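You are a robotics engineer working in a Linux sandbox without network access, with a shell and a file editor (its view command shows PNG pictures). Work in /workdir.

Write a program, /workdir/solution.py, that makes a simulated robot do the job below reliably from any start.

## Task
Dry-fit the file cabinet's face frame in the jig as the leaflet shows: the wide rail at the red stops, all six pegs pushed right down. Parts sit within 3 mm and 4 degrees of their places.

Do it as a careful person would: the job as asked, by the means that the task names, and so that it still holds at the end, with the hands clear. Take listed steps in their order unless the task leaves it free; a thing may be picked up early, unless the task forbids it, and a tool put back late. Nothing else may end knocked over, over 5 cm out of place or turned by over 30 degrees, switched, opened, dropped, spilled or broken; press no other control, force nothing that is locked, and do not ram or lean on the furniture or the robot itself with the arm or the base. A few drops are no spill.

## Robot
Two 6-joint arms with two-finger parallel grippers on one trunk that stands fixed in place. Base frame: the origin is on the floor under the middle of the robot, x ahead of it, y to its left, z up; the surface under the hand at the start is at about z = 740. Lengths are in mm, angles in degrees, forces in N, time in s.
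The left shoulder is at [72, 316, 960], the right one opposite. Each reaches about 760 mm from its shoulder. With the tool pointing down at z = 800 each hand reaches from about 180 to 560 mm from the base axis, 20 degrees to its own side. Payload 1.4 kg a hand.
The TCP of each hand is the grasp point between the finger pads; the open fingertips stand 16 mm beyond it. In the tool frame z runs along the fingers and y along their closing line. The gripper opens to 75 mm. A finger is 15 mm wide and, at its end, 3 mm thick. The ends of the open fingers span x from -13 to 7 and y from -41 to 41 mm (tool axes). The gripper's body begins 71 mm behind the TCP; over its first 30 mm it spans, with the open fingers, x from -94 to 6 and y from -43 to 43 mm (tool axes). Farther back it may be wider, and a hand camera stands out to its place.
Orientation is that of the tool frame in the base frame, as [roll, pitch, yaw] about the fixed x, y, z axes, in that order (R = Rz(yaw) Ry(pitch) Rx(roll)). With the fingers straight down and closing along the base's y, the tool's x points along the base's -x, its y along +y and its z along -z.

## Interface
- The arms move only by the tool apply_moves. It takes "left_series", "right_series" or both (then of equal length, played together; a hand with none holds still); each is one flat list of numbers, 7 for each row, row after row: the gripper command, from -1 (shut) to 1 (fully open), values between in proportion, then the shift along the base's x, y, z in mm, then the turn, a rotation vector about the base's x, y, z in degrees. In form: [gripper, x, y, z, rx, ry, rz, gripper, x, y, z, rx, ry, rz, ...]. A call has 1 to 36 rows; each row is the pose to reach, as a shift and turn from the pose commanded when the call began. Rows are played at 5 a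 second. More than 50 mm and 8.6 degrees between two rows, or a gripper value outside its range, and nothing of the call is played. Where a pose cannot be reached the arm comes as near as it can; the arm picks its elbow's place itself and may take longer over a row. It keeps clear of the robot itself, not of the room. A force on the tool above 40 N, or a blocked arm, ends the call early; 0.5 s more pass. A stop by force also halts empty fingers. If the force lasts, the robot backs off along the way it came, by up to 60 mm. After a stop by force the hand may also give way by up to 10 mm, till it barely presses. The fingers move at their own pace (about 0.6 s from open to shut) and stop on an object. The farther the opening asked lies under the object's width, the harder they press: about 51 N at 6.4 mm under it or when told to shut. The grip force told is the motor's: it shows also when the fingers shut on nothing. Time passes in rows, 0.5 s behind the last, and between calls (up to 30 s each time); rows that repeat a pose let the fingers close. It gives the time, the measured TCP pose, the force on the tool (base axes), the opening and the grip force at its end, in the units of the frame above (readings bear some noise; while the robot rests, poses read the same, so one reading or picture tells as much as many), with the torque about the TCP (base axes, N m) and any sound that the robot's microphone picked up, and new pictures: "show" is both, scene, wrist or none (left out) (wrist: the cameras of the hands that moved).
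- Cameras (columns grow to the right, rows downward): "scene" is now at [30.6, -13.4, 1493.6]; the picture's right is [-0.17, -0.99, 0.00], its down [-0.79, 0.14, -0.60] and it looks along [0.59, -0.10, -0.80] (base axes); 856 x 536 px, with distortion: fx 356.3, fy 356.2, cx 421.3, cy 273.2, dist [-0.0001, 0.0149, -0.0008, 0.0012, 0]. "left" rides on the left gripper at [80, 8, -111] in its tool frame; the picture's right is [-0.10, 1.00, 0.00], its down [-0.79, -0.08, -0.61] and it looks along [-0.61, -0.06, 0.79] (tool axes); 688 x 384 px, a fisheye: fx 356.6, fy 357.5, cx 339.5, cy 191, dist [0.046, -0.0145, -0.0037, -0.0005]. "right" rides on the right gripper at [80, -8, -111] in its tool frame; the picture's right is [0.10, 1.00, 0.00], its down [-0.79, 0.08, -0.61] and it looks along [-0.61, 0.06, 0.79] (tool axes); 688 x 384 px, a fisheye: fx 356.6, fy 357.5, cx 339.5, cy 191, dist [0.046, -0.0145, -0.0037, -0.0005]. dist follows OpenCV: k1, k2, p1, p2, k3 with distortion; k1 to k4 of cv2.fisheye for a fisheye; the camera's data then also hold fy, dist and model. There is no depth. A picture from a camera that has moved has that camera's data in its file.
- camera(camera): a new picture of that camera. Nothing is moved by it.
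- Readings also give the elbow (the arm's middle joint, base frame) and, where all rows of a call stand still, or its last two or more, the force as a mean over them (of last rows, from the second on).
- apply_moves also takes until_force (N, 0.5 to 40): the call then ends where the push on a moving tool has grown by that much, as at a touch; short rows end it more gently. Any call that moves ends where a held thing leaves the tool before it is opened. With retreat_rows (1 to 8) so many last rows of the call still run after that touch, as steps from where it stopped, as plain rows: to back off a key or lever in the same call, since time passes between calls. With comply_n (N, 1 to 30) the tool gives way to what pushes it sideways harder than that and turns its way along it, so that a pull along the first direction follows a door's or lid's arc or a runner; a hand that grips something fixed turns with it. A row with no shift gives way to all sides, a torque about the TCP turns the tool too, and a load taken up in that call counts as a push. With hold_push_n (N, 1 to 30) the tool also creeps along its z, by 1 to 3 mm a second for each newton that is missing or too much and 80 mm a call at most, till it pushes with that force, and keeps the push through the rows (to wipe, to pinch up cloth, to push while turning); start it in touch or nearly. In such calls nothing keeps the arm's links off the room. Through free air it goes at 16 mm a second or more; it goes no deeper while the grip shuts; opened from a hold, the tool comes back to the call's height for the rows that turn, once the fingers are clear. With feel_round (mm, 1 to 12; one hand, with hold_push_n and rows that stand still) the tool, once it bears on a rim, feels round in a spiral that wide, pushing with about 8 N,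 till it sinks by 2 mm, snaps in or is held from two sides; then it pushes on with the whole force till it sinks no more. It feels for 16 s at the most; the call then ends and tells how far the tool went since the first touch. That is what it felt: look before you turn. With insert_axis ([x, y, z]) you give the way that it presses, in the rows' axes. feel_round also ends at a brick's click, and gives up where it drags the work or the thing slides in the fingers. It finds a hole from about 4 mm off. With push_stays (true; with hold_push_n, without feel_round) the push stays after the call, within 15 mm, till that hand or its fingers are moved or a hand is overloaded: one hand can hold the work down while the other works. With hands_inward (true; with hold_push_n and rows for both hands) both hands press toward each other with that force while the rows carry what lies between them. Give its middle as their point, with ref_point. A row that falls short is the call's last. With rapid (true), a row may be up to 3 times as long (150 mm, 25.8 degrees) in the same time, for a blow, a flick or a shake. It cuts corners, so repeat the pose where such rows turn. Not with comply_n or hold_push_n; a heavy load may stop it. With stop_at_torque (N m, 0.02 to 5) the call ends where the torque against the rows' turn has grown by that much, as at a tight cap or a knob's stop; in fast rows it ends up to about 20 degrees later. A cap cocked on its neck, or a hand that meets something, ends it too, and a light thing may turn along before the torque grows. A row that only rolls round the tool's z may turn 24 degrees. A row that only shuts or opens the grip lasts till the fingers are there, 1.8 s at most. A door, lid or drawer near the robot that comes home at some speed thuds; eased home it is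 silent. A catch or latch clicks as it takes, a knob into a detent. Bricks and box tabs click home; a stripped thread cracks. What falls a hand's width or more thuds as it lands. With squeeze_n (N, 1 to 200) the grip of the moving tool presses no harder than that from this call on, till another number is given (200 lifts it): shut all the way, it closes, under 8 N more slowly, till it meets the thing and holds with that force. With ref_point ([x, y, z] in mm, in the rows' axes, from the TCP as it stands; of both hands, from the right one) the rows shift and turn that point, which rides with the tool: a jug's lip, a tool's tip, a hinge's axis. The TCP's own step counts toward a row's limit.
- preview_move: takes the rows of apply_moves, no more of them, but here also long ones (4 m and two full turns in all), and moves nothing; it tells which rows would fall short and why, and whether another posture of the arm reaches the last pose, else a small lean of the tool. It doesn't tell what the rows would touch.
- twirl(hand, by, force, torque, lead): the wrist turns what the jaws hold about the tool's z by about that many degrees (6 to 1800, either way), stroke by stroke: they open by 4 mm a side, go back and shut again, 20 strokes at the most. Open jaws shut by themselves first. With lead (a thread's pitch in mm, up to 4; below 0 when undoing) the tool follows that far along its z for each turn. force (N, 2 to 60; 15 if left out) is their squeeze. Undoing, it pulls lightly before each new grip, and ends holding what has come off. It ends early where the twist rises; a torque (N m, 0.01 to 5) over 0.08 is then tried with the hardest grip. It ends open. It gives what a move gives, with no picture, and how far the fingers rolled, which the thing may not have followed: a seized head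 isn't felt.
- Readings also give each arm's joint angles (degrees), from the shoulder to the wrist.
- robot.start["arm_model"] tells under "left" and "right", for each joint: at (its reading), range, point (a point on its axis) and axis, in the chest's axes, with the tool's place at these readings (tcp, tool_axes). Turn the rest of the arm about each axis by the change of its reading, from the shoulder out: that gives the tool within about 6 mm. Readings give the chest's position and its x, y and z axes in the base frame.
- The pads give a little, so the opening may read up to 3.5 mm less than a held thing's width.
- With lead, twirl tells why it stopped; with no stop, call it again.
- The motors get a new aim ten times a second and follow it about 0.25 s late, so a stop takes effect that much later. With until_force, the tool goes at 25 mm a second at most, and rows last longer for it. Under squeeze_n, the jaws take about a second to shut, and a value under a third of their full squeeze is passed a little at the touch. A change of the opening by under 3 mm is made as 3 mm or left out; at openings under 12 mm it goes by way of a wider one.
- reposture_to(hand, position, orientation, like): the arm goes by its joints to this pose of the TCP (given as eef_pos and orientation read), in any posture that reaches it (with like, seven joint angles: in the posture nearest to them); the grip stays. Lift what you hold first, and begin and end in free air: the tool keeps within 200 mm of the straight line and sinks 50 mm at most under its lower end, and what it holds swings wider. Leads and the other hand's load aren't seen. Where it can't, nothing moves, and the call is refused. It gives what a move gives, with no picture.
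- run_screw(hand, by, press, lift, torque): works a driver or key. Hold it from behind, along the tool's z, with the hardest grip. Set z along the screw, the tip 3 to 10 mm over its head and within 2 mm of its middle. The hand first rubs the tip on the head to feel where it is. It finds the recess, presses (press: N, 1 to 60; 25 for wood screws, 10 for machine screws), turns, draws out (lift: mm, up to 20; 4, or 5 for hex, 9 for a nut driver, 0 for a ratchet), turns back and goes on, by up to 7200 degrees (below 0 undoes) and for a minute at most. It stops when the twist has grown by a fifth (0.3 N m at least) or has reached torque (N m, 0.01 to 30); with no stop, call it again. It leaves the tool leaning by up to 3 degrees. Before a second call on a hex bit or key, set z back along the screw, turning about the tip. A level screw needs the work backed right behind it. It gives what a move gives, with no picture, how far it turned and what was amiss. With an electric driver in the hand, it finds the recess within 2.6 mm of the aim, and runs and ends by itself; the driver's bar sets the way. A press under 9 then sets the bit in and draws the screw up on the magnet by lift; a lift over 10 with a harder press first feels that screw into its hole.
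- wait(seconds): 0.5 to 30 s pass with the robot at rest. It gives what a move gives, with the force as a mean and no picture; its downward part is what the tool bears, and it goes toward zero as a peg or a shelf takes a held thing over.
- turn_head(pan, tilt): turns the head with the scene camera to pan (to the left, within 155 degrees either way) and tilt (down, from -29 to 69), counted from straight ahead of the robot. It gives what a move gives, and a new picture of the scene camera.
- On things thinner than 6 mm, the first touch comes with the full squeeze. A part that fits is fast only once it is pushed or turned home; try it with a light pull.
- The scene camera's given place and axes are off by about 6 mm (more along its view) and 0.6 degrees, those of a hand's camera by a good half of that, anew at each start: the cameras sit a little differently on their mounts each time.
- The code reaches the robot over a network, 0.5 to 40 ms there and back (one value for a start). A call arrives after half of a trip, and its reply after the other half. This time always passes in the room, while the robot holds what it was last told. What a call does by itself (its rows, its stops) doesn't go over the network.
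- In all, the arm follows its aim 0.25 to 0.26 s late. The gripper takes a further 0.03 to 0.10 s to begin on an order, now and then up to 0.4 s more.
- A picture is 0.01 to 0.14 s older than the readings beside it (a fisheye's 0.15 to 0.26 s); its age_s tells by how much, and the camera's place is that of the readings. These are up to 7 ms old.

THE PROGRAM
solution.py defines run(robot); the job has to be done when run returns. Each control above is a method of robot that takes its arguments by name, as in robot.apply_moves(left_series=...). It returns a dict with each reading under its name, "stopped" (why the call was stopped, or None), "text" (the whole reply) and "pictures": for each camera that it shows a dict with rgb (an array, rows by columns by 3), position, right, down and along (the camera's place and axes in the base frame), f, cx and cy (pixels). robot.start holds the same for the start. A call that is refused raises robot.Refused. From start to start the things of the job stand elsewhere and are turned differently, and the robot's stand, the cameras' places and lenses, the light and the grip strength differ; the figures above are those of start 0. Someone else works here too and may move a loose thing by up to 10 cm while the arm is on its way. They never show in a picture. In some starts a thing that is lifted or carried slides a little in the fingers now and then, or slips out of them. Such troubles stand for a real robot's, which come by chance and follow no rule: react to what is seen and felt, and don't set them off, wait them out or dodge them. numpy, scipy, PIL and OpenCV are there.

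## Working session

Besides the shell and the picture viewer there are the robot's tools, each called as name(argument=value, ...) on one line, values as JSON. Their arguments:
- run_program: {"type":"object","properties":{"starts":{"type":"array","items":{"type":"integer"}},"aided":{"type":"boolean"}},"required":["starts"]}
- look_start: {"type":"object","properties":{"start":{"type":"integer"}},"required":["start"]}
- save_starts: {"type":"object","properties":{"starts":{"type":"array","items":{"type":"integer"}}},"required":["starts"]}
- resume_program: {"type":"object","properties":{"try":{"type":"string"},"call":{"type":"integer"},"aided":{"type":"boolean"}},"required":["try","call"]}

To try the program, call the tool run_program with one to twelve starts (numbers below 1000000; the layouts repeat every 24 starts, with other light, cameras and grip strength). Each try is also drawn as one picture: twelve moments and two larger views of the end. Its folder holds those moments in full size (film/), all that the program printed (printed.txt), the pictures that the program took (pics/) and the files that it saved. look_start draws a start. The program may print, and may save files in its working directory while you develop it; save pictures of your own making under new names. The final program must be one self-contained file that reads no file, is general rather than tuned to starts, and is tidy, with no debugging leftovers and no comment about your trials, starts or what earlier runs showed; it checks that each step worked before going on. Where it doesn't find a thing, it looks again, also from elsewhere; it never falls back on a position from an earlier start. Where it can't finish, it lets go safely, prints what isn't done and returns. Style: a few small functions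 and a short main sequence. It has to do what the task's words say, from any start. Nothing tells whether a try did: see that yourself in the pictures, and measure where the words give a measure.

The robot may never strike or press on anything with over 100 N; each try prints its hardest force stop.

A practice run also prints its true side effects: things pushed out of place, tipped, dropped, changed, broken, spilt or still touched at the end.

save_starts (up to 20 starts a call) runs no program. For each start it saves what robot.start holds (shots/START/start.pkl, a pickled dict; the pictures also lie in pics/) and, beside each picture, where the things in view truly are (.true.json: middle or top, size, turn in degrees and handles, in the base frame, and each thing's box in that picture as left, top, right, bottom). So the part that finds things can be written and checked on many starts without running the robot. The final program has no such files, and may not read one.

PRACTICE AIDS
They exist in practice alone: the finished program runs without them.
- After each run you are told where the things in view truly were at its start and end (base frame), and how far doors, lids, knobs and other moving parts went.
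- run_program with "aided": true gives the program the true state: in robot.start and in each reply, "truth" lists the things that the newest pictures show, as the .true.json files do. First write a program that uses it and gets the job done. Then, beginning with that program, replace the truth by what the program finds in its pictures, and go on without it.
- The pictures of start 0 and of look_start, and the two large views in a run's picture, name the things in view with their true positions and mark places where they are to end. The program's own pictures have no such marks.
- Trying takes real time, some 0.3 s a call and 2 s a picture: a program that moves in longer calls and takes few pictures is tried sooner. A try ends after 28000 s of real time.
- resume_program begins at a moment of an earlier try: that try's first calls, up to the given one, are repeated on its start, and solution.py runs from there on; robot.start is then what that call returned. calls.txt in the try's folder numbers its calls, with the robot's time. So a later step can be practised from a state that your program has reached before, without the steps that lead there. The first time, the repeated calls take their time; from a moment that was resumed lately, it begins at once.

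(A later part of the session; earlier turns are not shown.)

```bash
cd /workdir; cat src/a_*.py src/b_*.py src/c_*.py
```

```text
"""Dry-fit the face frame in its jig: two stiles, the wide rail, two narrow rails, six pegs.

The known shapes are fitted to the edges in the pictures. That places the parts, and it tells
where each hand truly is, which the soft joints do not. Lengths in mm, angles in degrees.
"""
import contextlib
import itertools

import cv2
import numpy as np
from scipy.ndimage import gaussian_filter1d
from scipy.optimize import linprog
from scipy.spatial.transform import Rotation

TABLE = 740.0
SIDE = {"left": 1, "right": -1}
UP = np.array([0.0, 0.0, 1.0])
LIMITS = np.array([(-148, -88, 2, -88, 2, -118), (173, 118, 175, 88, 178, 118)])
REACH = 504.0
inv, norm = np.linalg.inv, np.linalg.norm


class Trouble(Exception):
    """A step did not go as expected."""


# ---------------------------------------------------------------- poses and kinematics

def pose(x=0.0, y=0.0, z=0.0, yaw=0.0, pitch=0.0, roll=0.0):
    """4 x 4 pose(s); the arguments broadcast."""
    x, y, z, *angles = np.broadcast_arrays(x, y, z, roll, pitch, yaw)
    (cr, cp, cy), (sr, sp, sy) = np.cos(np.radians(angles)), np.sin(np.radians(angles))
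    rows = [cy * cp, cy * sp * sr - sy * cr, cy * sp * cr + sy * sr, x,
            sy * cp, sy * sp * sr + cy * cr, sy * sp * cr - cy * sr, y,
            -sp, cp * sr, cp * cr, z, 0 * x, 0 * x, 0 * x, 0 * x + 1]
    return np.stack(rows, -1).reshape(x.shape + (4, 4))


def apply(frame, points):
    """Points (n, 3) of a frame, or of a stack of frames, in the outer axes."""
    return np.asarray(points, float) @ np.swapaxes(frame[..., :3, :3], -1, -2) + frame[..., None, :3, 3]


def twist(start, end):
    """Shift and rotation vector that lead from one pose to another."""
    turn = Rotation.from_matrix(end[..., :3, :3] @ np.swapaxes(start[..., :3, :3], -1, -2))
    return np.concatenate([end[..., :3, 3] - start[..., :3, 3], turn.as_rotvec(degrees=True)], -1)


def twisted(frame, change, pivot=None):
    """Pose(s) shifted, and turned about the pivot (their own origin if none is given)."""
    change = np.asarray(change, float)
    pivot = frame[..., :3, 3] if pivot is None else pivot
    turn = Rotation.from_rotvec(change[..., 3:].reshape(-1, 3), degrees=True).as_matrix().reshape(change.shape[:-1] + (3, 3))
    move = pose(*np.moveaxis(pivot + change[..., :3] - (turn @ pivot[..., None])[..., 0], -1, 0))
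    move[..., :3, :3] = turn
    return move @ frame


def raised(frame, height):
    return pose(z=height) @ frame


def in_steps(frames, shift, turn):
    """The poses after the first along straight lines through the frames, at most so far apart."""
    steps = []
    for start, end in itertools.pairwise(frames):
        way = twist(start, end)
        count = int(max(norm(way[:3]) / shift, norm(way[3:]) / turn)) + 1
        steps.append(twisted(start, np.outer(np.arange(1, count + 1) / count, way)))
    return np.concatenate(steps)


def yaw_of(frame):
    return np.degrees(np.arctan2(frame[..., 1, 0], frame[..., 0, 0]))


def tool_pose(x=0.0, y=0.0, z=0.0, heading=0.0, tilt=0.0):
    """Fingers down and swung by tilt toward the heading, which is where the hand's camera looks."""
    return pose(x, y, z, heading, 180.0 - np.asarray(tilt))


def joint_angles(side, tool):
    """Joint angles (..., 6) of an arm for tool poses, and the stretch from shoulder to wrist."""
    wrist = apply(tool, [[-44, 0, -166.3]])[..., 0, :] - [60, 300 * side, 960]
    bearing = np.arctan2(wrist[..., 1], wrist[..., 0])
    cos, sin = np.cos(bearing)[..., None], np.sin(bearing)[..., None]
    out = cos * tool[..., 0, :3] + sin * tool[..., 1, :3]
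    across = cos * tool[..., 1, :3] - sin * tool[..., 0, :3]
    pitch = np.arctan2(out[..., 2], tool[..., 2, 2]) % (2 * np.pi)
    r = np.hypot(wrist[..., 0], wrist[..., 1]) - 20 - 74.05 * np.sin(pitch)
    z = wrist[..., 2] - 74.05 * np.cos(pitch)
    upper, fore, stretch = 264, np.hypot(245, 60), np.hypot(r, z)
    bend = np.arccos((np.clip(stretch, 20, REACH) ** 2 - upper ** 2 - fore ** 2) / (2 * upper * fore))
    shoulder = np.arctan2(r, z) - np.arctan2(fore * np.sin(bend), upper + fore * np.cos(bend))
    elbow = bend + np.arctan2(60, 245)
    q = [-side * bearing, shoulder, elbow, pitch - shoulder - elbow,
         np.pi / 2 + side * np.arcsin(np.clip(across[..., 2], -1, 1)),
         -side * np.arctan2(across[..., 0], across[..., 1])]
    return np.degrees(np.stack(q, -1)), stretch


def joint_frames(side, q):
    """The frame behind each of the six joints, and that of the TCP."""
    q = np.moveaxis(q, -1, 0)
    links = [pose(60, 300 * side, 960, yaw=-side * q[0]), pose(20, pitch=q[1]), pose(z=264, pitch=q[2]),
             pose(-60, 0, 245, pitch=q[3]), pose(z=74.05, roll=side * (90 - q[4])), pose(yaw=-side * q[5]),
             pose(44, 0, 166.3)]
    return list(itertools.accumulate(links, np.matmul))


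def jacobian(side, q):
    """The twist of the tool for one degree of each joint."""
    *frames, tool = joint_frames(side, q)
    axes = [sign * frame[..., :3, k] for frame, sign, k in zip(frames, (-side, 1, 1, 1, -side, -side), (2, 1, 1, 1, 0, 2))]
    shifts = [np.radians(np.cross(axis, tool[..., :3, 3] - frame[..., :3, 3])) for axis, frame in zip(axes, frames)]
    return np.concatenate([np.stack(shifts, -1), np.stack(axes, -1)], -2)


# ---------------------------------------------------------------- shapes

BOARD, STOP, THICK = 12.5, 7.0, 19.0
LAP = THICK / 2
PEG_RADIUS, PEG_LENGTH, CHAMFER = 6.0, 40.0, 2.0
STILE_X = 181.0
STILE_STEPS = (-245, -233.6, -182.4, 81.2, 120.4, 194.5, 233.7, 245)
RAIL_Y = (208.0, -100.8, -214.1)
HOLDER_X = np.arange(-105.0, 106, 42)


def line(start, end, spacing=6.0):
    """Samples of a straight edge: rows of point, step along it and weight, which is less on long edges."""
    way = np.subtract(end, start)
    count, weight = max(2, round(norm(way) / spacing)), np.sqrt(40 / max(norm(way), 40))
    share = (np.arange(count) + 1.0) / (count + 1)
    return np.c_[start + share[:, None] * way, np.tile([*way / count, weight], (count, 1))]


def ring(x, y, z, radius, start=0.0, span=360.0, count=14):
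    """Samples of a level circle or arc."""
    angle = np.radians(start + span * (np.arange(count) + 0.5) / count)
    cos, sin, step = np.cos(angle), np.sin(angle), radius * np.radians(span) / count
    return np.c_[x + radius * cos, y + radius * sin, np.full(count, z), -step * sin, step * cos, np.tile([0, 1], (count, 1))]


def outline(x0, x1, y0, y1, z, spacing=6.0):
    corners = [(x0, y0, z), (x1, y0, z), (x1, y1, z), (x0, y1, z)]
    return [line(corners[k - 1], corners[k], spacing) for k in range(4)]


class Body:
    """A rigid thing: boxes (x0, x1, y0, y1, z0, z1) that it fills and samples of its edges."""

    def __init__(self, name, boxes, edges, at=None):
        self.name, self.pose, self.last, self.tries = name, at, at, 0
        self.low, self.high = np.array(boxes, float)[:, 0::2], np.array(boxes, float)[:, 1::2]
        self.samples = np.vstack([np.zeros((0, 7)), *edges])
        self.width, self.weight = 2 * self.high[0, 1], 6e-6 * np.prod(self.high.max(0) - self.low.min(0))

    def edges(self, eye):
        return self.samples

    def hides(self, eye, points):
        """Which of the points are hidden from the eye by this body."""
        back = inv(self.pose)
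        eye = apply(back, [eye])[0]
        way = apply(back, points) - eye + 1e-9
        first, second = (self.low[:, None] + 0.2 - eye) / way, (self.high[:, None] - 0.2 - eye) / way
        enter, leave = np.minimum(first, second).max(2), np.maximum(first, second).min(2)
        return ((enter < leave) & (enter < 1) & (leave > 0)).any(0)

    def distance(self, points):
        """How far the points (..., 3) are from this body; negative inside."""
        local = (points - self.pose[:3, 3]) @ self.pose[:3, :3]
        gaps = np.abs(local[..., None, :] - (self.low + self.high) / 2) - (self.high - self.low) / 2
        return (norm(np.maximum(gaps, 0), axis=-1) + np.minimum(gaps.max(-1), 0)).min(-1)

    def lose(self):
        """Forget where it is, but for the place to look first."""
        self.last, self.pose = self.pose, None

    def skin(self):
        """Points along the edges of the box round this body."""
        (x0, y0, z0), (x1, y1, z1) = self.low.min(0), self.high.max(0)
        corners = list(itertools.product((x0, x1), (y0, y1), (z0, z1)))
        return np.vstack([corners, np.vstack(outline(x0, x1, y0, y1, z0, 16) + outline(x0, x1, y0, y1, z1, 40))[:, :3]])


class Peg(Body):
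    """A peg; its origin is its middle, its z its axis."""

    def __init__(self, at):
        half, side = PEG_LENGTH / 2, 0.7 * PEG_RADIUS
        super().__init__("peg", [(-side, side, -side, side, -half, half)], [], at)
        self.width = 2 * PEG_RADIUS

    def edges(self, eye):
        x, y, z = apply(inv(self.pose), [eye])[0]
        half, bearing = PEG_LENGTH / 2, np.degrees(np.arctan2(y, x))
        edges = []
        for sign in (1, -1):
            flank = np.radians(bearing) + sign * np.arccos(min(1, PEG_RADIUS / np.hypot(x, y)))
            u, v = PEG_RADIUS * np.cos(flank), PEG_RADIUS * np.sin(flank)
            edges.append(line((u, v, CHAMFER - half), (u, v, half - CHAMFER), 2.0))
            start = bearing - 63 + 180 * (sign * z > half)
            face, rim = (ring(0, 0, sign * (half - cut), PEG_RADIUS - CHAMFER + cut, start, 126, 9) for cut in (0, CHAMFER))
            outermost = np.abs(face[:, :2] @ (x, y)) / (PEG_RADIUS - CHAMFER) > abs(sign * z - half)
            edges.append(np.where(outermost[:, None], face, rim) * [1, 1, 1, 2, 2, 2, 1])
        return np.vstack(edges)

    def distance(self, points):
        local = (points - self.pose[:3, 3]) @ self.pose[:3, :3]
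        return np.maximum(np.hypot(local[..., 0], local[..., 1]) - PEG_RADIUS, np.abs(local[..., 2]) - PEG_LENGTH / 2)


def make_jig():
    """Origin on the board's top; the red stops are toward +y."""
    boxes = [(-221.3, 221.3, -271.5, 271.5, -BOARD, 0)]
    for sign in (1, -1):
        for x0, x1, spans in ((146, 161, ((123, 166.2), (-178.4, -135.2))), (201, 216, ((123, 166.2), (-178.4, -135.2))),
                              (151.4, 211, ((245.9, 267), (-267, -245.9)))):
            boxes += [(*sorted((sign * x0, sign * x1)), *span, 0, STOP) for span in spans]
    edges = [edge for k, box in enumerate(boxes) for z in box[4:] for edge in outline(*box[:4], z, 5 if k else 10)]
    edges += [ring(x, y, 0, 3.5, count=8) for x in (100, -100) for y in (255.3, -255.3)]
    return Body("jig", boxes, edges)


def make_stile():
    """Origin under its middle; the wide notch is toward -x."""
    boxes, edges = [(-245, 245, -19, 19, 0, LAP)], outline(-245, 245, -19, 19, 0)
    for k, (x0, x1) in enumerate(itertools.pairwise(STILE_STEPS)):
        edges += outline(x0, x1, -19, 19, LAP if k % 2 else THICK)
        boxes += [] if k % 2 else [(x0, x1, -19, 19, 0, THICK)]
    return Body("stile", boxes, edges + [ring(-y, 0, LAP, 6.2) for y in RAIL_Y])


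def make_rail(name, width):
    """Origin under its middle; its laps face down."""
    half, shoulder = width / 2, 161.4
    edges = outline(-200, 200, -half, half, THICK) + outline(-shoulder, shoulder, -half, half, 0)
    for sign in (1, -1):
        edges += outline(sign * shoulder, sign * 200, -half, half, LAP) + [ring(sign * STILE_X, 0, THICK, 6.15)]
    return Body(name, [(-200, 200, -half, half, LAP, THICK), (-shoulder, shoulder, -half, half, 0, THICK)], edges)


def make_bars():
    return [make_stile(), make_stile(), make_rail("wide rail", 50), make_rail("narrow rail", 38), make_rail("narrow rail", 38)]


def make_holder():
    """The block that the pegs come in; origin under its middle."""
    edges = outline(-130, 130, -18, 18, 0) + outline(-130, 130, -18, 18, 20)
    return Body("holder", [(-130, 130, -18, 18, 0, 20)], edges + [ring(x, 0, 20, 6.5, count=10) for x in HOLDER_X])


# The plate that the robot's arms stand on.
PLATE = Body("plate", [(-200, 162.6, -432, 432, 795, 860)], [line((162.6, -432, 860), (162.6, 432, 860), 12)]
             + [line((110, y, 860), (162.6, y, 860)) for y in (432, -432)], pose())


def finger_outlines(opening):
    """Each finger's outline in the tool's axes: up its far inner edge, down its near outer one."""
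    corners = np.array([(-62, 0.8, -66), (-35.8, 0.8, -25.5), (-16.1, 0.8, 5.2), (-5.9, 0.8, 16), (6, 0.8, 16),
                        (6, 3, 16), (6.3, 7.6, -12), (6.3, 19.7, -40.5), (6.3, 30, -62), (6.3, 30, -80)])
    return [(corners + [0, opening / 2, 0]) * [1, sign, 1] for sign in (1, -1)]


def make_fingers(opening, at):
    edges = [line(corners[k], corners[k + 1], 2.0) for corners in finger_outlines(opening) for k in (1, 2, 4, 5, 6)]
    return Body("fingers", [(-94, 6, -43, 43, -101, -71)], edges, at)


def gripper_points(opening):
    """Points on the skin of a gripper, its camera and its wrist, in the tool's axes."""
    near = np.array([(6, 3, 16), (6, 8, -12), (6, 20, -40), (6, 30, -62), (6, 30, -80)])
    far = np.array([(-6, 3, 16), (-16, 5, 5), (-55, 20, -40), (-94, 30, -62), (-94, 30, -80)])
    edges = [line(a * [1, thick, 1], b * [1, thick, 1], 4 + 12 * (a[2] < -20))[:, :3] for thick in (0, 1)
             for side in (near, far) for a, b in itertools.pairwise(side)]
    finger = np.vstack(edges + [near, far, [(x, 0, 16) for x in (-6, 6)]]) + [0, opening / 2, 0]
    rest = outline(-94, 6, -48, 48, -66, 25) + outline(-94, 6, -48, 48, -101, 25) + [line((6, 0, -110), (74, 0, -110), 20)]
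    rest += [ring(-44, 0, z, 36, count=10) for z in (-130, -166, -205)]
    camera = list(itertools.product((74, 102), (-22, 0, 22), (-134, -106)))
    return np.vstack([finger, finger * [1, -1, 1], np.vstack(rest)[:, :3], camera])


# ---------------------------------------------------------------- fitting shapes to pictures

class View:
    """A picture with its lens and its pose (x to the right, y down, z along the view)."""

    def __init__(self, picture):
        self.rgb, self.fisheye = picture["rgb"], picture["model"] == "fisheye"
        self.tone = self.rgb.astype(np.float32) + 8
        self.tone /= 2 * np.sqrt(cv2.GaussianBlur(self.tone, (0, 0), 12))
        self.focal, self.centre = np.array([picture["f"], picture["fy"]]), np.array([picture["cx"], picture["cy"]])
        self.lens = np.array(picture["dist"], float)
        self.pose = np.eye(4)
        self.pose[:3, :3] = Rotation.from_matrix(np.c_[picture["right"], picture["down"], picture["along"]]).as_matrix()
        self.pose[:3, 3] = picture["position"]
        self.clear = np.ones(self.rgb.shape[:2], np.float32)

    def project(self, points):
        """Pixels of points (..., 3); those behind the camera land far outside."""
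        x, y, z = np.moveaxis((points - self.pose[:3, 3]) @ self.pose[:3, :3], -1, 0)
        k = self.lens
        if self.fisheye:
            off = np.hypot(x, y) + 1e-9
            angle = np.minimum(np.arctan2(off, z), 1.3)
            scale = angle * np.polyval([*k[3::-1], 1], angle ** 2) / off
            return np.stack([x * scale, y * scale], -1) * self.focal + self.centre
        x, y = x / np.maximum(z, 1), y / np.maximum(z, 1)
        r2 = np.minimum(x * x + y * y, 9)
        scale = np.polyval([k[4], k[1], k[0], 1], r2) + 2 * (k[2] * y + k[3] * x)
        return np.stack([x * scale + k[3] * r2, y * scale + k[2] * r2], -1) * self.focal + self.centre

    def sees(self, points, bodies):
        """Which of the points (n, 3) show in the picture."""
        shown = sample(self.clear, self.project(points)) > 0.99
        for body in bodies:
            shown[shown] = ~body.hides(self.pose[:3, 3], points[shown])
        return shown

    def fill(self, image, corners, value, margin=1):
        """Fill in an image what a flat shape with these corners covers."""
        border = np.vstack([line(corners[k - 1], corners[k], 3.0) for k in range(len(corners))])[:, :3]
        border = [np.int32(self.project(border).round())]
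        cv2.polylines(cv2.fillPoly(image, border, value), border, True, value, margin)

    def paint(self, image, body, value):
        """Fill in an image what the top of a body covers."""
        (x0, y0, _), (x1, y1, z) = body.low[0], body.high.max(0)
        self.fill(image, apply(body.pose, [(x0, y0, z), (x1, y0, z), (x1, y1, z), (x0, y1, z)]), value)

    def mask_gripper(self, tool, opening):
        """Leave out of the picture what the hand's own fingers and their rack cover."""
        shapes = [[(7, -70, -65), (7, 70, -65), (7, 70, -130), (7, -70, -130)]]
        for corners in finger_outlines(opening):
            root = corners[-1] * [1, 0, 1] + corners[0] * [0, 1, 0]
            shapes += [[*corners[:5], root], [*corners[4:], root]]
        for shape in shapes:
            self.fill(self.clear, apply(tool, shape), 0, 5)

    def mask_arm(self, hand):
        """Leave out of the scene camera's picture what an arm covers."""
        joints = np.array(joint_frames(hand.side, joint_angles(hand.side, hand.read)[0]))[:6, :3, 3]
        arm = np.vstack([line(a, b, 15)[:, :3] for a, b in itertools.pairwise(joints[1:])])
        for points, radius in ((arm, 55), (apply(hand.pose, gripper_points(hand.opening)), 5)):
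            for point, pixel in zip(points, self.project(points)):
                reach = radius * self.focal[0] / norm(point - self.pose[:3, 3])
                cv2.circle(self.clear, np.int32(pixel).tolist(), round(reach), 0, -1)
        skin = gripper_points(hand.opening)
        for part in (skin[:, 0] < 7) & (skin[:, 2] < -60), (skin[:, 0] > 0) & (skin[:, 2] < -100), \
                (skin[:, 2] > -63) & (skin[:, 1] > 0), (skin[:, 2] > -63) & (skin[:, 1] < 0):
            cv2.fillConvexPoly(self.clear, cv2.convexHull(np.int32(self.project(apply(hand.pose, skin[part])))), 0)


def sample(image, pixels, how=cv2.INTER_LINEAR):
    """An image's values at pixels (..., 2); zero outside."""
    count = pixels.size // 2
    rows = np.resize(pixels.astype(np.float32), (count // 256 + 1, 256, 2))
    values = cv2.remap(image, rows, None, how)
    return values.reshape(-1, *image.shape[2:])[:count].reshape(pixels.shape[:-1] + image.shape[2:])


class Slack:
    """Things that may lie off together: by basis @ x (a twist about the pivot), x unit normal."""

    def __init__(self, things, basis, pivot=None):
        self.things, self.basis = things, np.array(basis, float)
        self.pivot = things[0].pose[:3, 3].copy() if pivot is None else pivot
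        self.x, self.spread = np.zeros(self.basis.shape[1]), np.eye(self.basis.shape[1])

    def step(self, dx):
        self.x = self.x + dx
        for thing in self.things:
            thing.pose = twisted(thing.pose, self.basis @ dx, self.pivot)


def own_slack(thing, sigmas, frame=None):
    """Slack of one thing along and about its own axes, or those of a frame."""
    frame = thing.pose if frame is None else frame
    basis = np.kron(np.eye(2), frame[:3, :3]) * sigmas
    return Slack([thing], basis[:, np.nonzero(sigmas)[0]], frame[:3, 3].copy())


def edge_profiles(view, bodies, others, slacks, reach):
    """For each visible edge sample: the contrast across it up to reach pixels to each side, the
    pixels it moves by for each unknown, its weight, and the number of its body."""
    eye = view.pose[:3, 3]
    local = [body.edges(eye) for body in bodies]
    owner = np.repeat(np.arange(len(bodies)), [len(edges) for edges in local])
    points = np.vstack([apply(body.pose, edges[:, :3]) for body, edges in zip(bodies, local)])
    steps = np.vstack([edges[:, 3:6] @ body.pose[:3, :3].T for body, edges in zip(bodies, local)])
    shown = view.sees(points, [*bodies, *others])
    points, steps, owner, weight = points[shown], steps[shown], owner[shown], np.vstack(local)[shown, 6]
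    pixels = view.project(points)
    rates = (view.project(points[:, None] + 0.01 * np.eye(3)) - pixels[:, None]) * 100
    along = np.einsum("nk,nkp->np", steps, rates)
    length = norm(along, axis=1) + 1e-9
    along /= length[:, None]
    across = along[:, ::-1] * [-1, 1]
    track = pixels[:, None] + across[:, None] * np.arange(-reach - 2, reach + 2.1, 0.5)[:, None]
    tone = sum(sample(view.tone, track + k * along[:, None], cv2.INTER_CUBIC) for k in (-1.3, 0, 1.3)) / 3
    contrast = 2 * norm(gaussian_filter1d(tone, 1.3, 1, order=1), axis=2)
    usable = sample(view.clear, track) > 0.99
    contrast = contrast[:, 4:-4] * (usable[:, :-8] & usable[:, 8:])
    rate, columns = np.einsum("np,nkp->nk", across, rates), [np.zeros((len(points), 0))]
    for slack in slacks:
        sign = np.array([body in slack.things for body in bodies])[owner] - float(view in slack.things)
        columns.append(sign[:, None] * np.c_[rate, np.radians(np.cross(points - slack.pivot, rate))] @ slack.basis)
    return contrast, np.hstack(columns), weight * np.minimum(1, length / 5), owner


def all_profiles(views, *details):
    return [np.concatenate(part) for part in zip(*(edge_profiles(view, *details) for view in views))]


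def nearest_edges(contrast, reach):
    """The offset in pixels of the best edge in each profile, and whether there is one."""
    offsets = np.arange(-reach, reach + 0.1, 0.5)
    peak = (contrast[:, 1:-1] >= contrast[:, :-2]) & (contrast[:, 1:-1] > contrast[:, 2:])
    best = (np.sqrt(contrast) * np.exp(-(offsets / reach) ** 2))[:, 1:-1] * peak
    k = best.argmax(1) + 1
    a, b, c = (contrast[np.arange(len(k)), k + d] for d in (-1, 0, 1))
    return offsets[k] + 0.25 * (a - c) / np.minimum(a - 2 * b + c, -1e-6), (b > 0.18) & peak.any(1)


def take_step(slacks, dx):
    for slack, part in zip(slacks, np.split(dx, np.cumsum([len(s.x) for s in slacks])[:-1])):
        slack.step(part)


def search(views, bodies, others, slacks, scale):
    """Coarse alignment: a cross-entropy search for the step that puts most samples on edges."""
    rng, reach = np.random.default_rng(0), 70
    contrast, rates, weight, _ = all_profiles(views, bodies, others, slacks, reach)
    x = np.concatenate([slack.x for slack in slacks])
    mean, spread = np.zeros(len(x)), np.eye(len(x)) * scale ** 2
    strength, rows = np.tanh(np.maximum(contrast - 0.1, 0) / 0.4), np.arange(len(weight))
    for _ in range(12):
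        blur = np.clip(0.4 * np.sqrt(np.einsum("nk,kl,nl->n", rates, spread, rates).sum() / (len(rows) + 1)), 0.8, 5)
        ridge = gaussian_filter1d(strength, 2 * blur, 1) - gaussian_filter1d(strength, 6 * blur, 1)
        tries = rng.multivariate_normal(mean, spread, 1000)
        index = np.clip(2 * (tries @ rates.T + reach) + 0.5, 0, 4 * reach).astype(int)
        score = ridge[rows, index] @ weight * blur - 0.25 * ((tries + x) ** 2).sum(1)
        best = tries[np.argsort(-score)[:40]]
        mean, spread = best.mean(0), 1.2 * np.atleast_2d(np.cov(best.T)) + 0.05 * spread
    take_step(slacks, mean)


def fit(views, bodies, slacks, coarse=1, others=()):
    """Move what has slack till the bodies' edges agree with the pictures; the others only hide them."""
    for k in range(coarse):
        search(views, bodies, others, slacks, 1 / (1 + k))
    for reach in (5, 4, 3, 3):
        contrast, rates, weight, _ = all_profiles(views, bodies, others, slacks, reach)
        offset, found = nearest_edges(contrast, reach)
        x = np.concatenate([slack.x for slack in slacks])
        dx = np.zeros(len(x))
        for _ in range(6):
            trust = weight * found / (1 + ((offset - rates @ dx) * 5 / reach) ** 2) ** 2
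            spread = inv((rates.T * trust) @ rates + np.eye(len(x)))
            dx = spread @ (rates.T @ (trust * offset) - x)
        take_step(slacks, dx)
    ends = np.cumsum([len(slack.x) for slack in slacks])
    for slack, end in zip(slacks, ends):
        slack.spread = spread[end - len(slack.x):end, end - len(slack.x):end]
    return agreement(views, bodies, others)


def agreement(views, bodies, others=()):
    """For each body: the share of its visible edges that the pictures show, and how much is visible."""
    contrast, _, weight, owner = all_profiles(views, bodies, others, [], 3)
    offset, found = nearest_edges(contrast, 3)
    seen = np.bincount(owner, weight, len(bodies))
    hits = np.bincount(owner, weight * found * (np.abs(offset) < 1), len(bodies))
    return {body: (hit / max(total, 1), total) for body, hit, total in zip(bodies, hits, seen)}


def best_fit(views, body, guesses, others, frame=None):
    """Fit a body from each guess (pose, sigmas); gives the best share and pose. Earlier guesses are favoured."""
    best = (0, None)
    for body.pose, sigmas in guesses:
        share, amount = fit(views, [body], [own_slack(body, sigmas, frame)], 2, others)[body]
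        if share > best[0] + 0.02 and amount > 3:
            best = (share, body.pose)
    return best
```

```bash
cd /workdir; cat src/d_*.py src/e_*.py src/f_*.py
```

```text
# ---------------------------------------------------------------- finding things

CELL = 3.0
GRID = np.moveaxis(np.mgrid[60:930:CELL, -810:810:CELL], 0, -1)


def colours(view):
    """Warmth (red over blue), redness (red and blue over green) and brightness of each pixel."""
    red, green, blue = np.moveaxis(np.log(cv2.GaussianBlur(view.rgb.astype(np.float32), (0, 0), 0.7) + 10), 2, 0)
    return np.dstack([red - blue, red + blue - 2 * green, red])


def board_colour(view, jig, bodies):
    """The colour of the jig's board in this picture; all other colours are counted from it."""
    spots = apply(jig.pose, [(x, y, 0) for x in range(-140, 141, 20) for y in range(-260, 261, 20)])
    return np.median(sample(colours(view), view.project(spots[view.sees(spots, bodies)])), 0)


def from_above(view, image, z):
    """An image laid out on the grid at this height."""
    return sample(np.float32(image), view.project(np.dstack([GRID, np.full(GRID.shape[:2], z)])))


def find_jig(view):
    """The jig, by its two red stops. Also sets the view's pose right."""
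    red = np.uint8(from_above(view, colours(view)[..., 1] > 0.4, TABLE + BOARD + STOP) > 0.5)
    _, _, sizes, centres = cv2.connectedComponentsWithStats(red)
    spots = GRID[0, 0] + CELL * centres[1:, ::-1][sizes[1:, 4] > 25]
    told = view.pose
    for a, b in itertools.permutations(spots, 2):
        if abs(norm(a - b) - 2 * STILE_X) < 40:
            jig, view.pose = make_jig(), told
            jig.pose = pose(*(a + b) / 2, TABLE + BOARD, np.degrees(np.arctan2(*(a - b)[::-1]))) @ pose(y=-256.5)
            fit([view], [jig], [own_slack(jig, [10, 10, 0, 0, 0, 1.5])], 2, [PLATE])
            slack = own_slack(view, [5, 5, 8, 0.5, 0.5, 0.5], jig.pose)
            if fit([view], [jig], [slack], 2, [PLATE])[jig][0] > 0.7:
                fit([view], [PLATE], [Slack([view, jig], np.diag([8, 0, 0, 0, 0, 0.5])[:, [0, 5]])], 2)
                return jig
    view.pose = told
    return None


def find_leaflet(view, jig):
    """The leaflet as an obstacle, by the lower corners of its white face; else all the room behind the jig."""
    warmth, _, light = np.moveaxis(colours(view) - view.tint, 2, 0)
    white = np.uint8(from_above(view, (light > 0.1) & (np.abs(warmth + 0.43) < 0.13), TABLE) > 0.5)
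    _, labels, sizes, _ = cv2.connectedComponentsWithStats(white)
    at, half = jig.pose @ pose(235, z=-BOARD), 300
    for label in 1 + np.nonzero(sizes[1:, 4] > 500)[0]:
        cells = GRID[labels == label]
        a, b = (cells[np.argmax(cells @ way)] for way in ([-1, 0.3], [-1, -0.3]))
        if abs(norm(a - b) - 420) < 25 and abs(a[1] + b[1] - 2 * jig.pose[1, 3]) < 400:
            at, half = pose(*(a + b) / 2, TABLE, np.degrees(np.arctan2(*(a - b)[::-1])) - 90), norm(a - b) / 2 + 3
    return Body("leaflet", [(0, 200, -half, half, 0, 300)], [], at @ pose(pitch=27))


def best_oblongs(plan, length, width, count):
    """Poses of the oblongs of this size that stand out best in a plan of values from -1 to 1."""
    rows, columns = np.nonzero(cv2.blur(plan, (7, 7)) > 0.7)
    if not len(rows):
        return []
    inside = [(u * length / 2, v * width / 3, 0) for u in np.linspace(-0.97, 0.97, 21) for v in (-1, 1)]
    around = [(u * length / 2, v * (width / 2 + 6), 0) for u in np.linspace(-1, 1, 7) for v in (-1, 1)]
    around += [(u * (length / 2 + 6), 0, 0) for u in (-1, 1)]
    weights = np.r_[np.full(len(inside), 1 / len(inside)), np.full(len(around), -0.3 / len(around))]
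    rng, found = np.random.default_rng(0), []

    def scores(guesses):
        cells = (apply(pose(*guesses.T[:2], 0, guesses[:, 2]), inside + around)[..., :2] - GRID[0, 0]) / CELL
        return sample(plan, cells[..., ::-1]) @ weights

    picks = rng.integers(len(rows), size=20000)
    guesses = np.c_[GRID[rows[picks], columns[picks]], rng.uniform(-90, 90, len(picks))]
    rated = scores(guesses)
    while len(found) < count and rated.max() > 0:
        best = guesses[rated.argmax()]
        for scale in (1, 0.5, 0.25, 0.12):
            near = pose(*best[:2], 0, best[2]) @ pose(*(rng.normal(size=(3, 400)) * scale * [[40], [5], [0]]))
            near = np.vstack([best, np.c_[near[:, :2, 3], best[2] + rng.normal(size=400) * scale * 2]])
            best = near[scores(near).argmax()]
        found.append(pose(*best[:2], TABLE, best[2]))
        local = apply(inv(found[-1]), guesses * [1, 1, 0])
        rated[(np.abs(local[:, 0]) < length / 2) & (np.abs(local[:, 1]) < width / 2 + 5)] = 0
    return found


def floor_under(spots, bodies):
    """The height of what lies at each of these places (n, 2)."""
    floor = np.full(len(spots), TABLE)
    for body in bodies:
        local = apply(inv(body.pose), np.c_[spots, np.full(len(spots), body.pose[2, 3])])
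        for low, high in zip(body.low, body.high):
            inside = ((local[:, :2] > low[:2]) & (local[:, :2] < high[:2])).all(1)
            floor[inside] = np.maximum(floor[inside], body.pose[2, 3] + high[2])
    return floor


def at_rest(bar, level, bodies):
    """The pose that a bar settles into when it is let down from a level one."""
    under = np.array([(x, y, low[2]) for low, high in zip(bar.low, bar.high)
                      for x in np.linspace(low[0], high[0], 50) for y in (low[1], 0, high[1])])
    floor = floor_under(apply(level, under)[:, :2], [body for body in bodies if body is not PLATE]) - under[:, 2]
    z, *slopes = linprog([1, 0, 0], -np.c_[np.ones(len(under)), under[:, :2]], -floor, bounds=(None, None)).x
    return raised(level, z - level[2, 3]) @ pose(0, 0, 0, 0, *np.degrees(np.arctan(slopes)) * [-1, 1])


def find_bar(view, bar, known):
    """Set the pose of a bar, or of the holder: flat on the table, else anyhow on the known things."""
    warmth, redness, light = np.moveaxis(colours(view) - view.tint, 2, 0)
    if bar.name == "holder":
        wood = (np.abs(warmth) < 0.25) & (light < 0.05)
    else:
        wood = (warmth > -0.45) & (warmth + redness < -0.1) & (light > 0.05)
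    values = np.int16(np.where(wood, 1, -1) * view.clear)
    for body in known:
        if body.name != "jig" or bar.name == "holder":
            view.paint(values, body, 0)
    starts = best_oblongs(from_above(view, values, TABLE + THICK + 3), 2 * bar.high[0, 0], bar.width, 5)
    starts = [start @ pose(yaw=turn) for start in starts for turn in ((0, 180) if bar.name == "stile" else (0,))]
    share, found = best_fit([view], bar, [(start, [12, 5, 0, 0, 0, 1]) for start in starts], known)
    if share < 0.8 and bar.name != "holder":
        eye = view.pose[:3, 3]
        levels = [pose(*(eye - start[:3, 3])[:2] * rise / (eye[2] - TABLE)) @ start for start in starts[:4] for rise in (8, 28)]
        levels += [] if bar.last is None else [pose(*bar.last[:3, 3], yaw_of(bar.last))]
        other = best_fit([view], bar, [(at_rest(bar, level, known), [12, 6, 4, 5, 1, 1.5]) for level in levels], known)
        share, found = max((share, found), (other[0] - 0.05, other[1]), key=lambda pair: pair[0])
    log("find_bar", bar.name, share, found if found is None else twist(np.eye(4), found))
    bar.pose = found if share > 0.66 else None


def peg_marks(view):
    """1 where a picture has the pegs' colour, -1 where it has not, 0 where it cannot tell."""
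    warmth, redness, _ = np.moveaxis(colours(view) - view.tint, 2, 0)
    walnut = (warmth > -0.3) & (cv2.blur(redness, (3, 3)) > 0.085) & (cv2.dilate(redness, np.ones((5, 5))) < 0.4)
    return np.where(walnut, 1, -1).astype(np.float32) * view.clear


def strike_out(peg, views, marks):
    """Clear the marks that a known peg accounts for."""
    for view, mark in zip(views, marks):
        for x, y in ((7, 0), (0, 7), (5, 5), (5, -5)):
            view.fill(mark, apply(peg.pose, [(x, y, 21), (-x, -y, 21), (-x, -y, -21), (x, y, -21)]), 0)


def peg_guesses(views, marks, known, sockets, area):
    """Poses that a peg may have, in a socket, standing or lying, and how much each kind is favoured."""
    spots = GRID[area]
    seeds = [sample(mark, view.project(np.c_[spots, np.full(len(spots), TABLE + z)])) > 0.5
             for view, mark in zip(views, marks) for z in (6, 20, 38)]
    spots = spots[np.any(seeds, 0)]
    floor = floor_under(spots, [body for body in known if body is not PLATE])
    lying = pose(*spots.T[..., None], floor[:, None] + PEG_RADIUS, np.arange(0, 180, 15), 90).reshape(-1, 4, 4)
    standing = pose(*spots.T, floor + PEG_LENGTH / 2)
    return np.concatenate([sockets, standing, lying]), np.repeat([0.2, 0.1, 0], [len(sockets), len(standing), len(lying)])


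def find_pegs(views, known, sockets, area, count):
    """Up to so many further pegs in the sockets (poses) or in an area of the grid, the surest first."""
    marks, found = [peg_marks(view) for view in views], []
    for peg in (body for body in known if body.name == "peg"):
        strike_out(peg, views, marks)
    guesses, liking = peg_guesses(views, marks, known, sockets, area)
    axes = apply(guesses, [(0, 0, z) for z in np.linspace(-17, 17, 6)])
    likely = sum(sample(mark, view.project(axes[:, 2:5])) for view, mark in zip(views, marks)).sum(1) > 0
    guesses, liking, axes = guesses[likely], liking[likely], axes[likely]
    pixels = [view.project(axes) for view in views]
    shown = [view.sees(axes.reshape(-1, 3), known).reshape(axes.shape[:2]) for view in views]
    for _ in range(40 if len(guesses) else 0):
        score = sum(sample(*pair) * seen for *pair, seen in zip(marks, pixels, shown)).sum(1) / (sum(shown).sum(1) + 3)
        best = np.argmax(score + liking)
        if score[best] + liking[best] < 0.35 or len(found) == count:
            break
        peg = Peg(guesses[best])
        share, amount = fit(views, [peg], [own_slack(peg, [2.5, 2.5, 0.5, 0, 0, 8], pose(*peg.pose[:3, 3]))], 1, known + found)[peg]
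        log("  peg?", peg.pose[:3, 3], peg.pose[2, 2], score[best], share, amount)
        if share > 0.6 and amount > 4:
            found.append(peg)
            strike_out(peg, views, marks)
        liking[norm(guesses[:, :2, 3] - guesses[best, :2, 3], axis=1) < (10 if peg in found else 5)] = -9
    return found


# ---------------------------------------------------------------- one arm

# How far the readings may be off: joints, the arm's stand, the tool's seat, and a rest that fades as the arm moves.
DOUBT = np.repeat([2.0, 2.0, 12.0, 1.0, 2.0, 0.6, 1.5, 0.25], 3)
STIFFNESS = np.repeat([80.0, 10.0], 3) / 3.283  # N m per radian, as N mm per square degree
FREE, CARRYING, CAREFUL = (32, 5), (18, 3.5), (7, 2)


class Hand:
    """An arm. Poses are true ones, as the cameras see them; `read` and `aim` are in the motors' terms."""

    def __init__(self, robot, name):
        self.robot, self.name, self.side = robot, name, SIDE[name]
        self.mount = self.sight = self.held = self.hold = self.read = None
        self.forget()
        self.note(robot.start)
        self.aim, self.gap, self.sag = self.read, self.opening, np.zeros(6)

    def forget(self):
        self.error, self.doubt, self.tint = np.zeros(len(DOUBT)), np.diag(DOUBT ** 2), None

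    def effect(self, read):
        """The twist that each of the errors gives to the tool, at one reading or a stack of them."""
        out = np.zeros(read.shape[:-2] + (6, len(DOUBT)))
        out[..., :6] = jacobian(self.side, joint_angles(self.side, read)[0])
        out[..., 6:12] = out[..., 18:] = np.eye(6)
        out[..., :3, 9:12] = np.radians(np.cross(read[..., None, :3, 3] - [60, 300 * self.side, 960], np.eye(3)))
        out[..., :3, 12:15] = out[..., 3:, 15:18] = read[..., :3, :3]
        return out

    def as_read(self, tool):
        """What the motors read when the tool is truly here."""
        return twisted(tool, -self.effect(twisted(tool, -self.effect(tool) @ self.error)) @ self.error)

    def bent(self, read, force=(0, 0, 0)):
        """The aim that makes the tool, standing at this reading, carry its load and exert a force."""
        q, force = joint_angles(self.side, read)[0], force + UP * (self.held.weight if self.held else 0)
        return joint_frames(self.side, q + (force[..., None] * jacobian(self.side, q)[..., :3, :]).sum(-2) / STIFFNESS)[-1]

    def note(self, reply):
        """Take in the readings of a reply."""
        read = pose(*reply[self.name + "_eef_pos"], *reply[self.name + "_orientation"][::-1])
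        if self.read is not None:
            keep = np.ones(len(DOUBT))
            keep[-6:] = np.exp(-0.01 - norm(twist(self.read, read) * [1, 1, 1, 4, 4, 4]) / 300)
            self.error, self.doubt = self.error * keep, self.doubt * np.outer(keep, keep) + np.diag((1 - keep ** 2) * DOUBT ** 2)
        self.read, self.opening = read, reply[self.name + "_gripper_width"]
        self.pose = twisted(read, self.effect(read) @ self.error)
        if self.held:
            self.held.pose = self.pose @ self.hold

    def slack(self, view):
        """How far the hand, with its camera and its load, may be from where it is thought to be."""
        effect = self.effect(self.read)
        things = [self, view] + [self.held] * bool(self.held)
        return Slack(things, np.linalg.cholesky(effect @ self.doubt @ effect.T))

    def learn(self, slack):
        """A Kalman step on the errors, after a fit has moved the hand."""
        effect = self.effect(self.read)
        before, after = slack.basis @ slack.basis.T, slack.basis @ slack.spread @ slack.basis.T
        gain = self.doubt @ effect.T @ inv(before)
        self.error = self.error + gain @ (twist(self.read, self.pose) - effect @ self.error)
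        self.doubt = self.doubt - gain @ (before - after) @ gain.T

    def picture(self):
        """A picture of this hand's camera. The first one also shows how the camera sits to the fingers."""
        self.note(self.robot.wait(seconds=0.5))
        view = View(self.robot.camera(camera=self.name)["pictures"][self.name])
        if self.mount is None:
            fingers = make_fingers(self.opening, self.read)
            if fit([view], [fingers], [own_slack(fingers, [3, 3, 3, 0.3, 0.3, 0.3])], 2)[fingers][0] < 0.8:
                raise Trouble(f"the {self.name} fingers do not stand out in their picture")
            self.mount, self.sight = inv(fingers.pose) @ view.pose, view
        view.pose, view.tint = self.pose @ self.mount, self.tint
        view.mask_gripper(self.pose, self.opening)
        return view

    def play(self, aims):
        """Send one row for each aim, kept within the arm's range; raises Trouble if the robot stops on its own."""
        aims = joint_frames(self.side, np.clip(joint_angles(self.side, np.array(aims))[0], *LIMITS))[-1]
        for first in range(0, len(aims), 34):
            part = aims[first:first + 34]
            rows = np.c_[np.full(len(part), np.clip(self.gap / 37.5 - 1, -1, 1)), twist(self.aim, part)]
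            try:
                reply = self.robot.apply_moves(**{self.name + "_series": rows.ravel().tolist()})
            except self.robot.Refused as refusal:
                raise Trouble(f"a move of the {self.name} arm was refused: {refusal}") from refusal
            self.note(reply)
            stop = reply["stopped"] or ("out of reach" in reply["text"] and "a pose is out of reach")
            self.aim = self.read if stop else part[-1]
            log(self.name[0], len(rows), "lag", twist(part[-1], self.read), "F", np.array(reply[self.name + "_ft_force"]), self.opening, self.pose[:3, 3].round())
            if stop:
                log("STOP", reply["text"][:700])
                raise Trouble(f"the {self.name} arm stopped: {stop}")

    def move(self, goals, pace=CAREFUL):
        """Go through these poses along straight lines."""
        self.play(in_steps([self.aim, *self.bent(self.as_read(np.array(goals)))], *pace))

    def miss(self, goal):
        return twist(self.pose, goal)

    def creep(self, goal, step, way=-UP):
        """Advance along a way in short steps, each making up for what friction left of the last.

        Tells whether the goal was reached; it gives up where something bears a few newtons."""
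        start = twist(self.read, self.aim)[:3] @ way
        for _ in range(int(abs(self.miss(goal)[:3] @ way) / step) + 5):
            miss = self.miss(goal)
            ahead = miss[:3] @ way
            if (ahead < 1 and norm(miss[:3] - ahead * way) < 1.5) or twist(self.read, self.aim)[:3] @ way > start + 22:
                break
            change = np.r_[0.8 * (miss[:3] - ahead * way) + np.clip(ahead, 0, step) * way, 0.6 * miss[3:]]
            self.play(in_steps([self.aim, twisted(self.aim, change)], *CAREFUL))
        self.sag = twist(self.bent(self.read), self.aim)
        return self.miss(goal)[:3] @ way < 4

    def press(self, goal, forces):
        """Go for a pose, and beyond it so as to exert these forces there, one after the other."""
        read, skin = twisted(self.as_read(goal), self.sag), gripper_points(self.opening)
        aims = self.bent(read, np.linspace(1, 0, 9)[:, None, None] * np.array(forces, float))
        room = np.minimum(PLATE.distance(apply(aims, skin)).min(-1), 9)
        self.play(in_steps([self.aim, *aims[room.argmax(0), np.arange(len(forces))]], 9, 2.5))

    def grip(self, gap):
        self.gap = gap
        self.play([self.aim] * 2)


# ---------------------------------------------------------------- what is on the table

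class Bench:
    """The robot's two hands, and the things before it as last seen; what is lost has no pose."""

    def __init__(self, robot):
        self.robot, self.hands = robot, [Hand(robot, name) for name in SIDE]
        self.holder, self.bars, self.pegs = make_holder(), make_bars(), [Peg(None) for _ in range(6)]
        self.jig = self.head = self.tint = None
        self.around, self.views = list(ROOM), []

    def things(self, *but):
        known = [PLATE, self.jig, self.holder, *self.bars, *self.pegs]
        return [thing for thing in known if thing and thing.pose is not None and thing not in but]

    def obstacles(self, *but):
        return self.things(*but) + self.around

    def picture(self):
        """A picture of the scene camera, without what the arms cover. The first one has to show the jig."""
        view = View(self.robot.camera(camera="scene")["pictures"]["scene"])
        if self.jig is None:
            self.jig = find_jig(view)
            if self.jig is None:
                raise Trouble("the jig is not in sight")
            view.tint = board_colour(view, self.jig, [PLATE])
            self.head, self.tint = view.pose, view.tint
            self.around += [find_leaflet(view, self.jig), Body("next table", [(-400, 500, -1200, -720, 0, 140)], [], self.jig.pose)]
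        view.pose, view.tint = self.head, self.tint
        for hand in self.hands:
            view.mask_arm(hand)
        return view

    def locate(self, hand, view, slack, anchors):
        """Move a hand and its view to where the picture shows them to be among the anchors."""
        unsure = np.trace((slack.basis @ slack.basis.T)[3:, 3:]) > 4
        shares, amounts = np.transpose(list(fit([view], anchors, [slack], 3 if unsure else 1, self.things(*anchors)).values()))
        log("  anchors", shares @ amounts / (amounts.sum() + 1e-9), amounts.sum())
        if amounts.sum() > 30 and shares @ amounts < 0.45 * amounts.sum():
            show([view], self.things(PLATE))
            hand.forget()
            raise Trouble(f"the {hand.name} camera does not show what was expected")

    def look(self, hand, target=None, leeways=(), also=()):
        """Set right, by a hand's camera and any other views, where that hand and the things in sight are.

        The target may be off by any of the leeways (sigmas); raises Trouble if it is not there."""
        view = hand.picture()
        slack, anchors = hand.slack(view), self.things(PLATE, hand.held, target)
        self.locate(hand, view, slack, anchors)
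        views, slacks, share, was = [view, *also], [slack], 1, target and target.pose
        if target:
            axes = hand.pose if target is hand.held else pose(*was[:3, 3], yaw_of(was))
            near = views if target is hand.held else [view]
            share, found = best_fit(near, target, [(was, sigmas) for sigmas in leeways], self.things(target), axes)
            log("  target", share, found is not None and twist(was, found))
            target.pose = found if share > 0.6 else was
            slacks.append(own_slack(target, leeways[0], axes))
        slacks += [own_slack(thing, [0.7, 0.7, 0, 0, 0, 0.15], pose(*thing.pose[:3, 3])) for thing in anchors if thing is not self.jig]
        shares = fit(views, anchors + [target] * bool(target and share > 0.6), slacks, 0, [PLATE])
        hand.learn(slack)
        if hand.held:
            hand.hold = inv(hand.pose) @ hand.held.pose
        if hand.tint is None:
            hand.tint = view.tint = board_colour(view, self.jig, self.things(self.jig))
        log("look", hand.name, twist(hand.read, hand.pose), " ".join(f"{t.name[:6]}{'*' * (t is target)} {s[0]:.2f}/{s[1]:.0f}" for t, s in shares.items() if s[1] > 3))
        show(views, self.things(PLATE))
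        self.views = [view] if target else self.views + [view]
        if share <= 0.6:
            if target is not hand.held:
                target.lose()
            raise Trouble(f"the {target.name} is not where it was")
        return view
```

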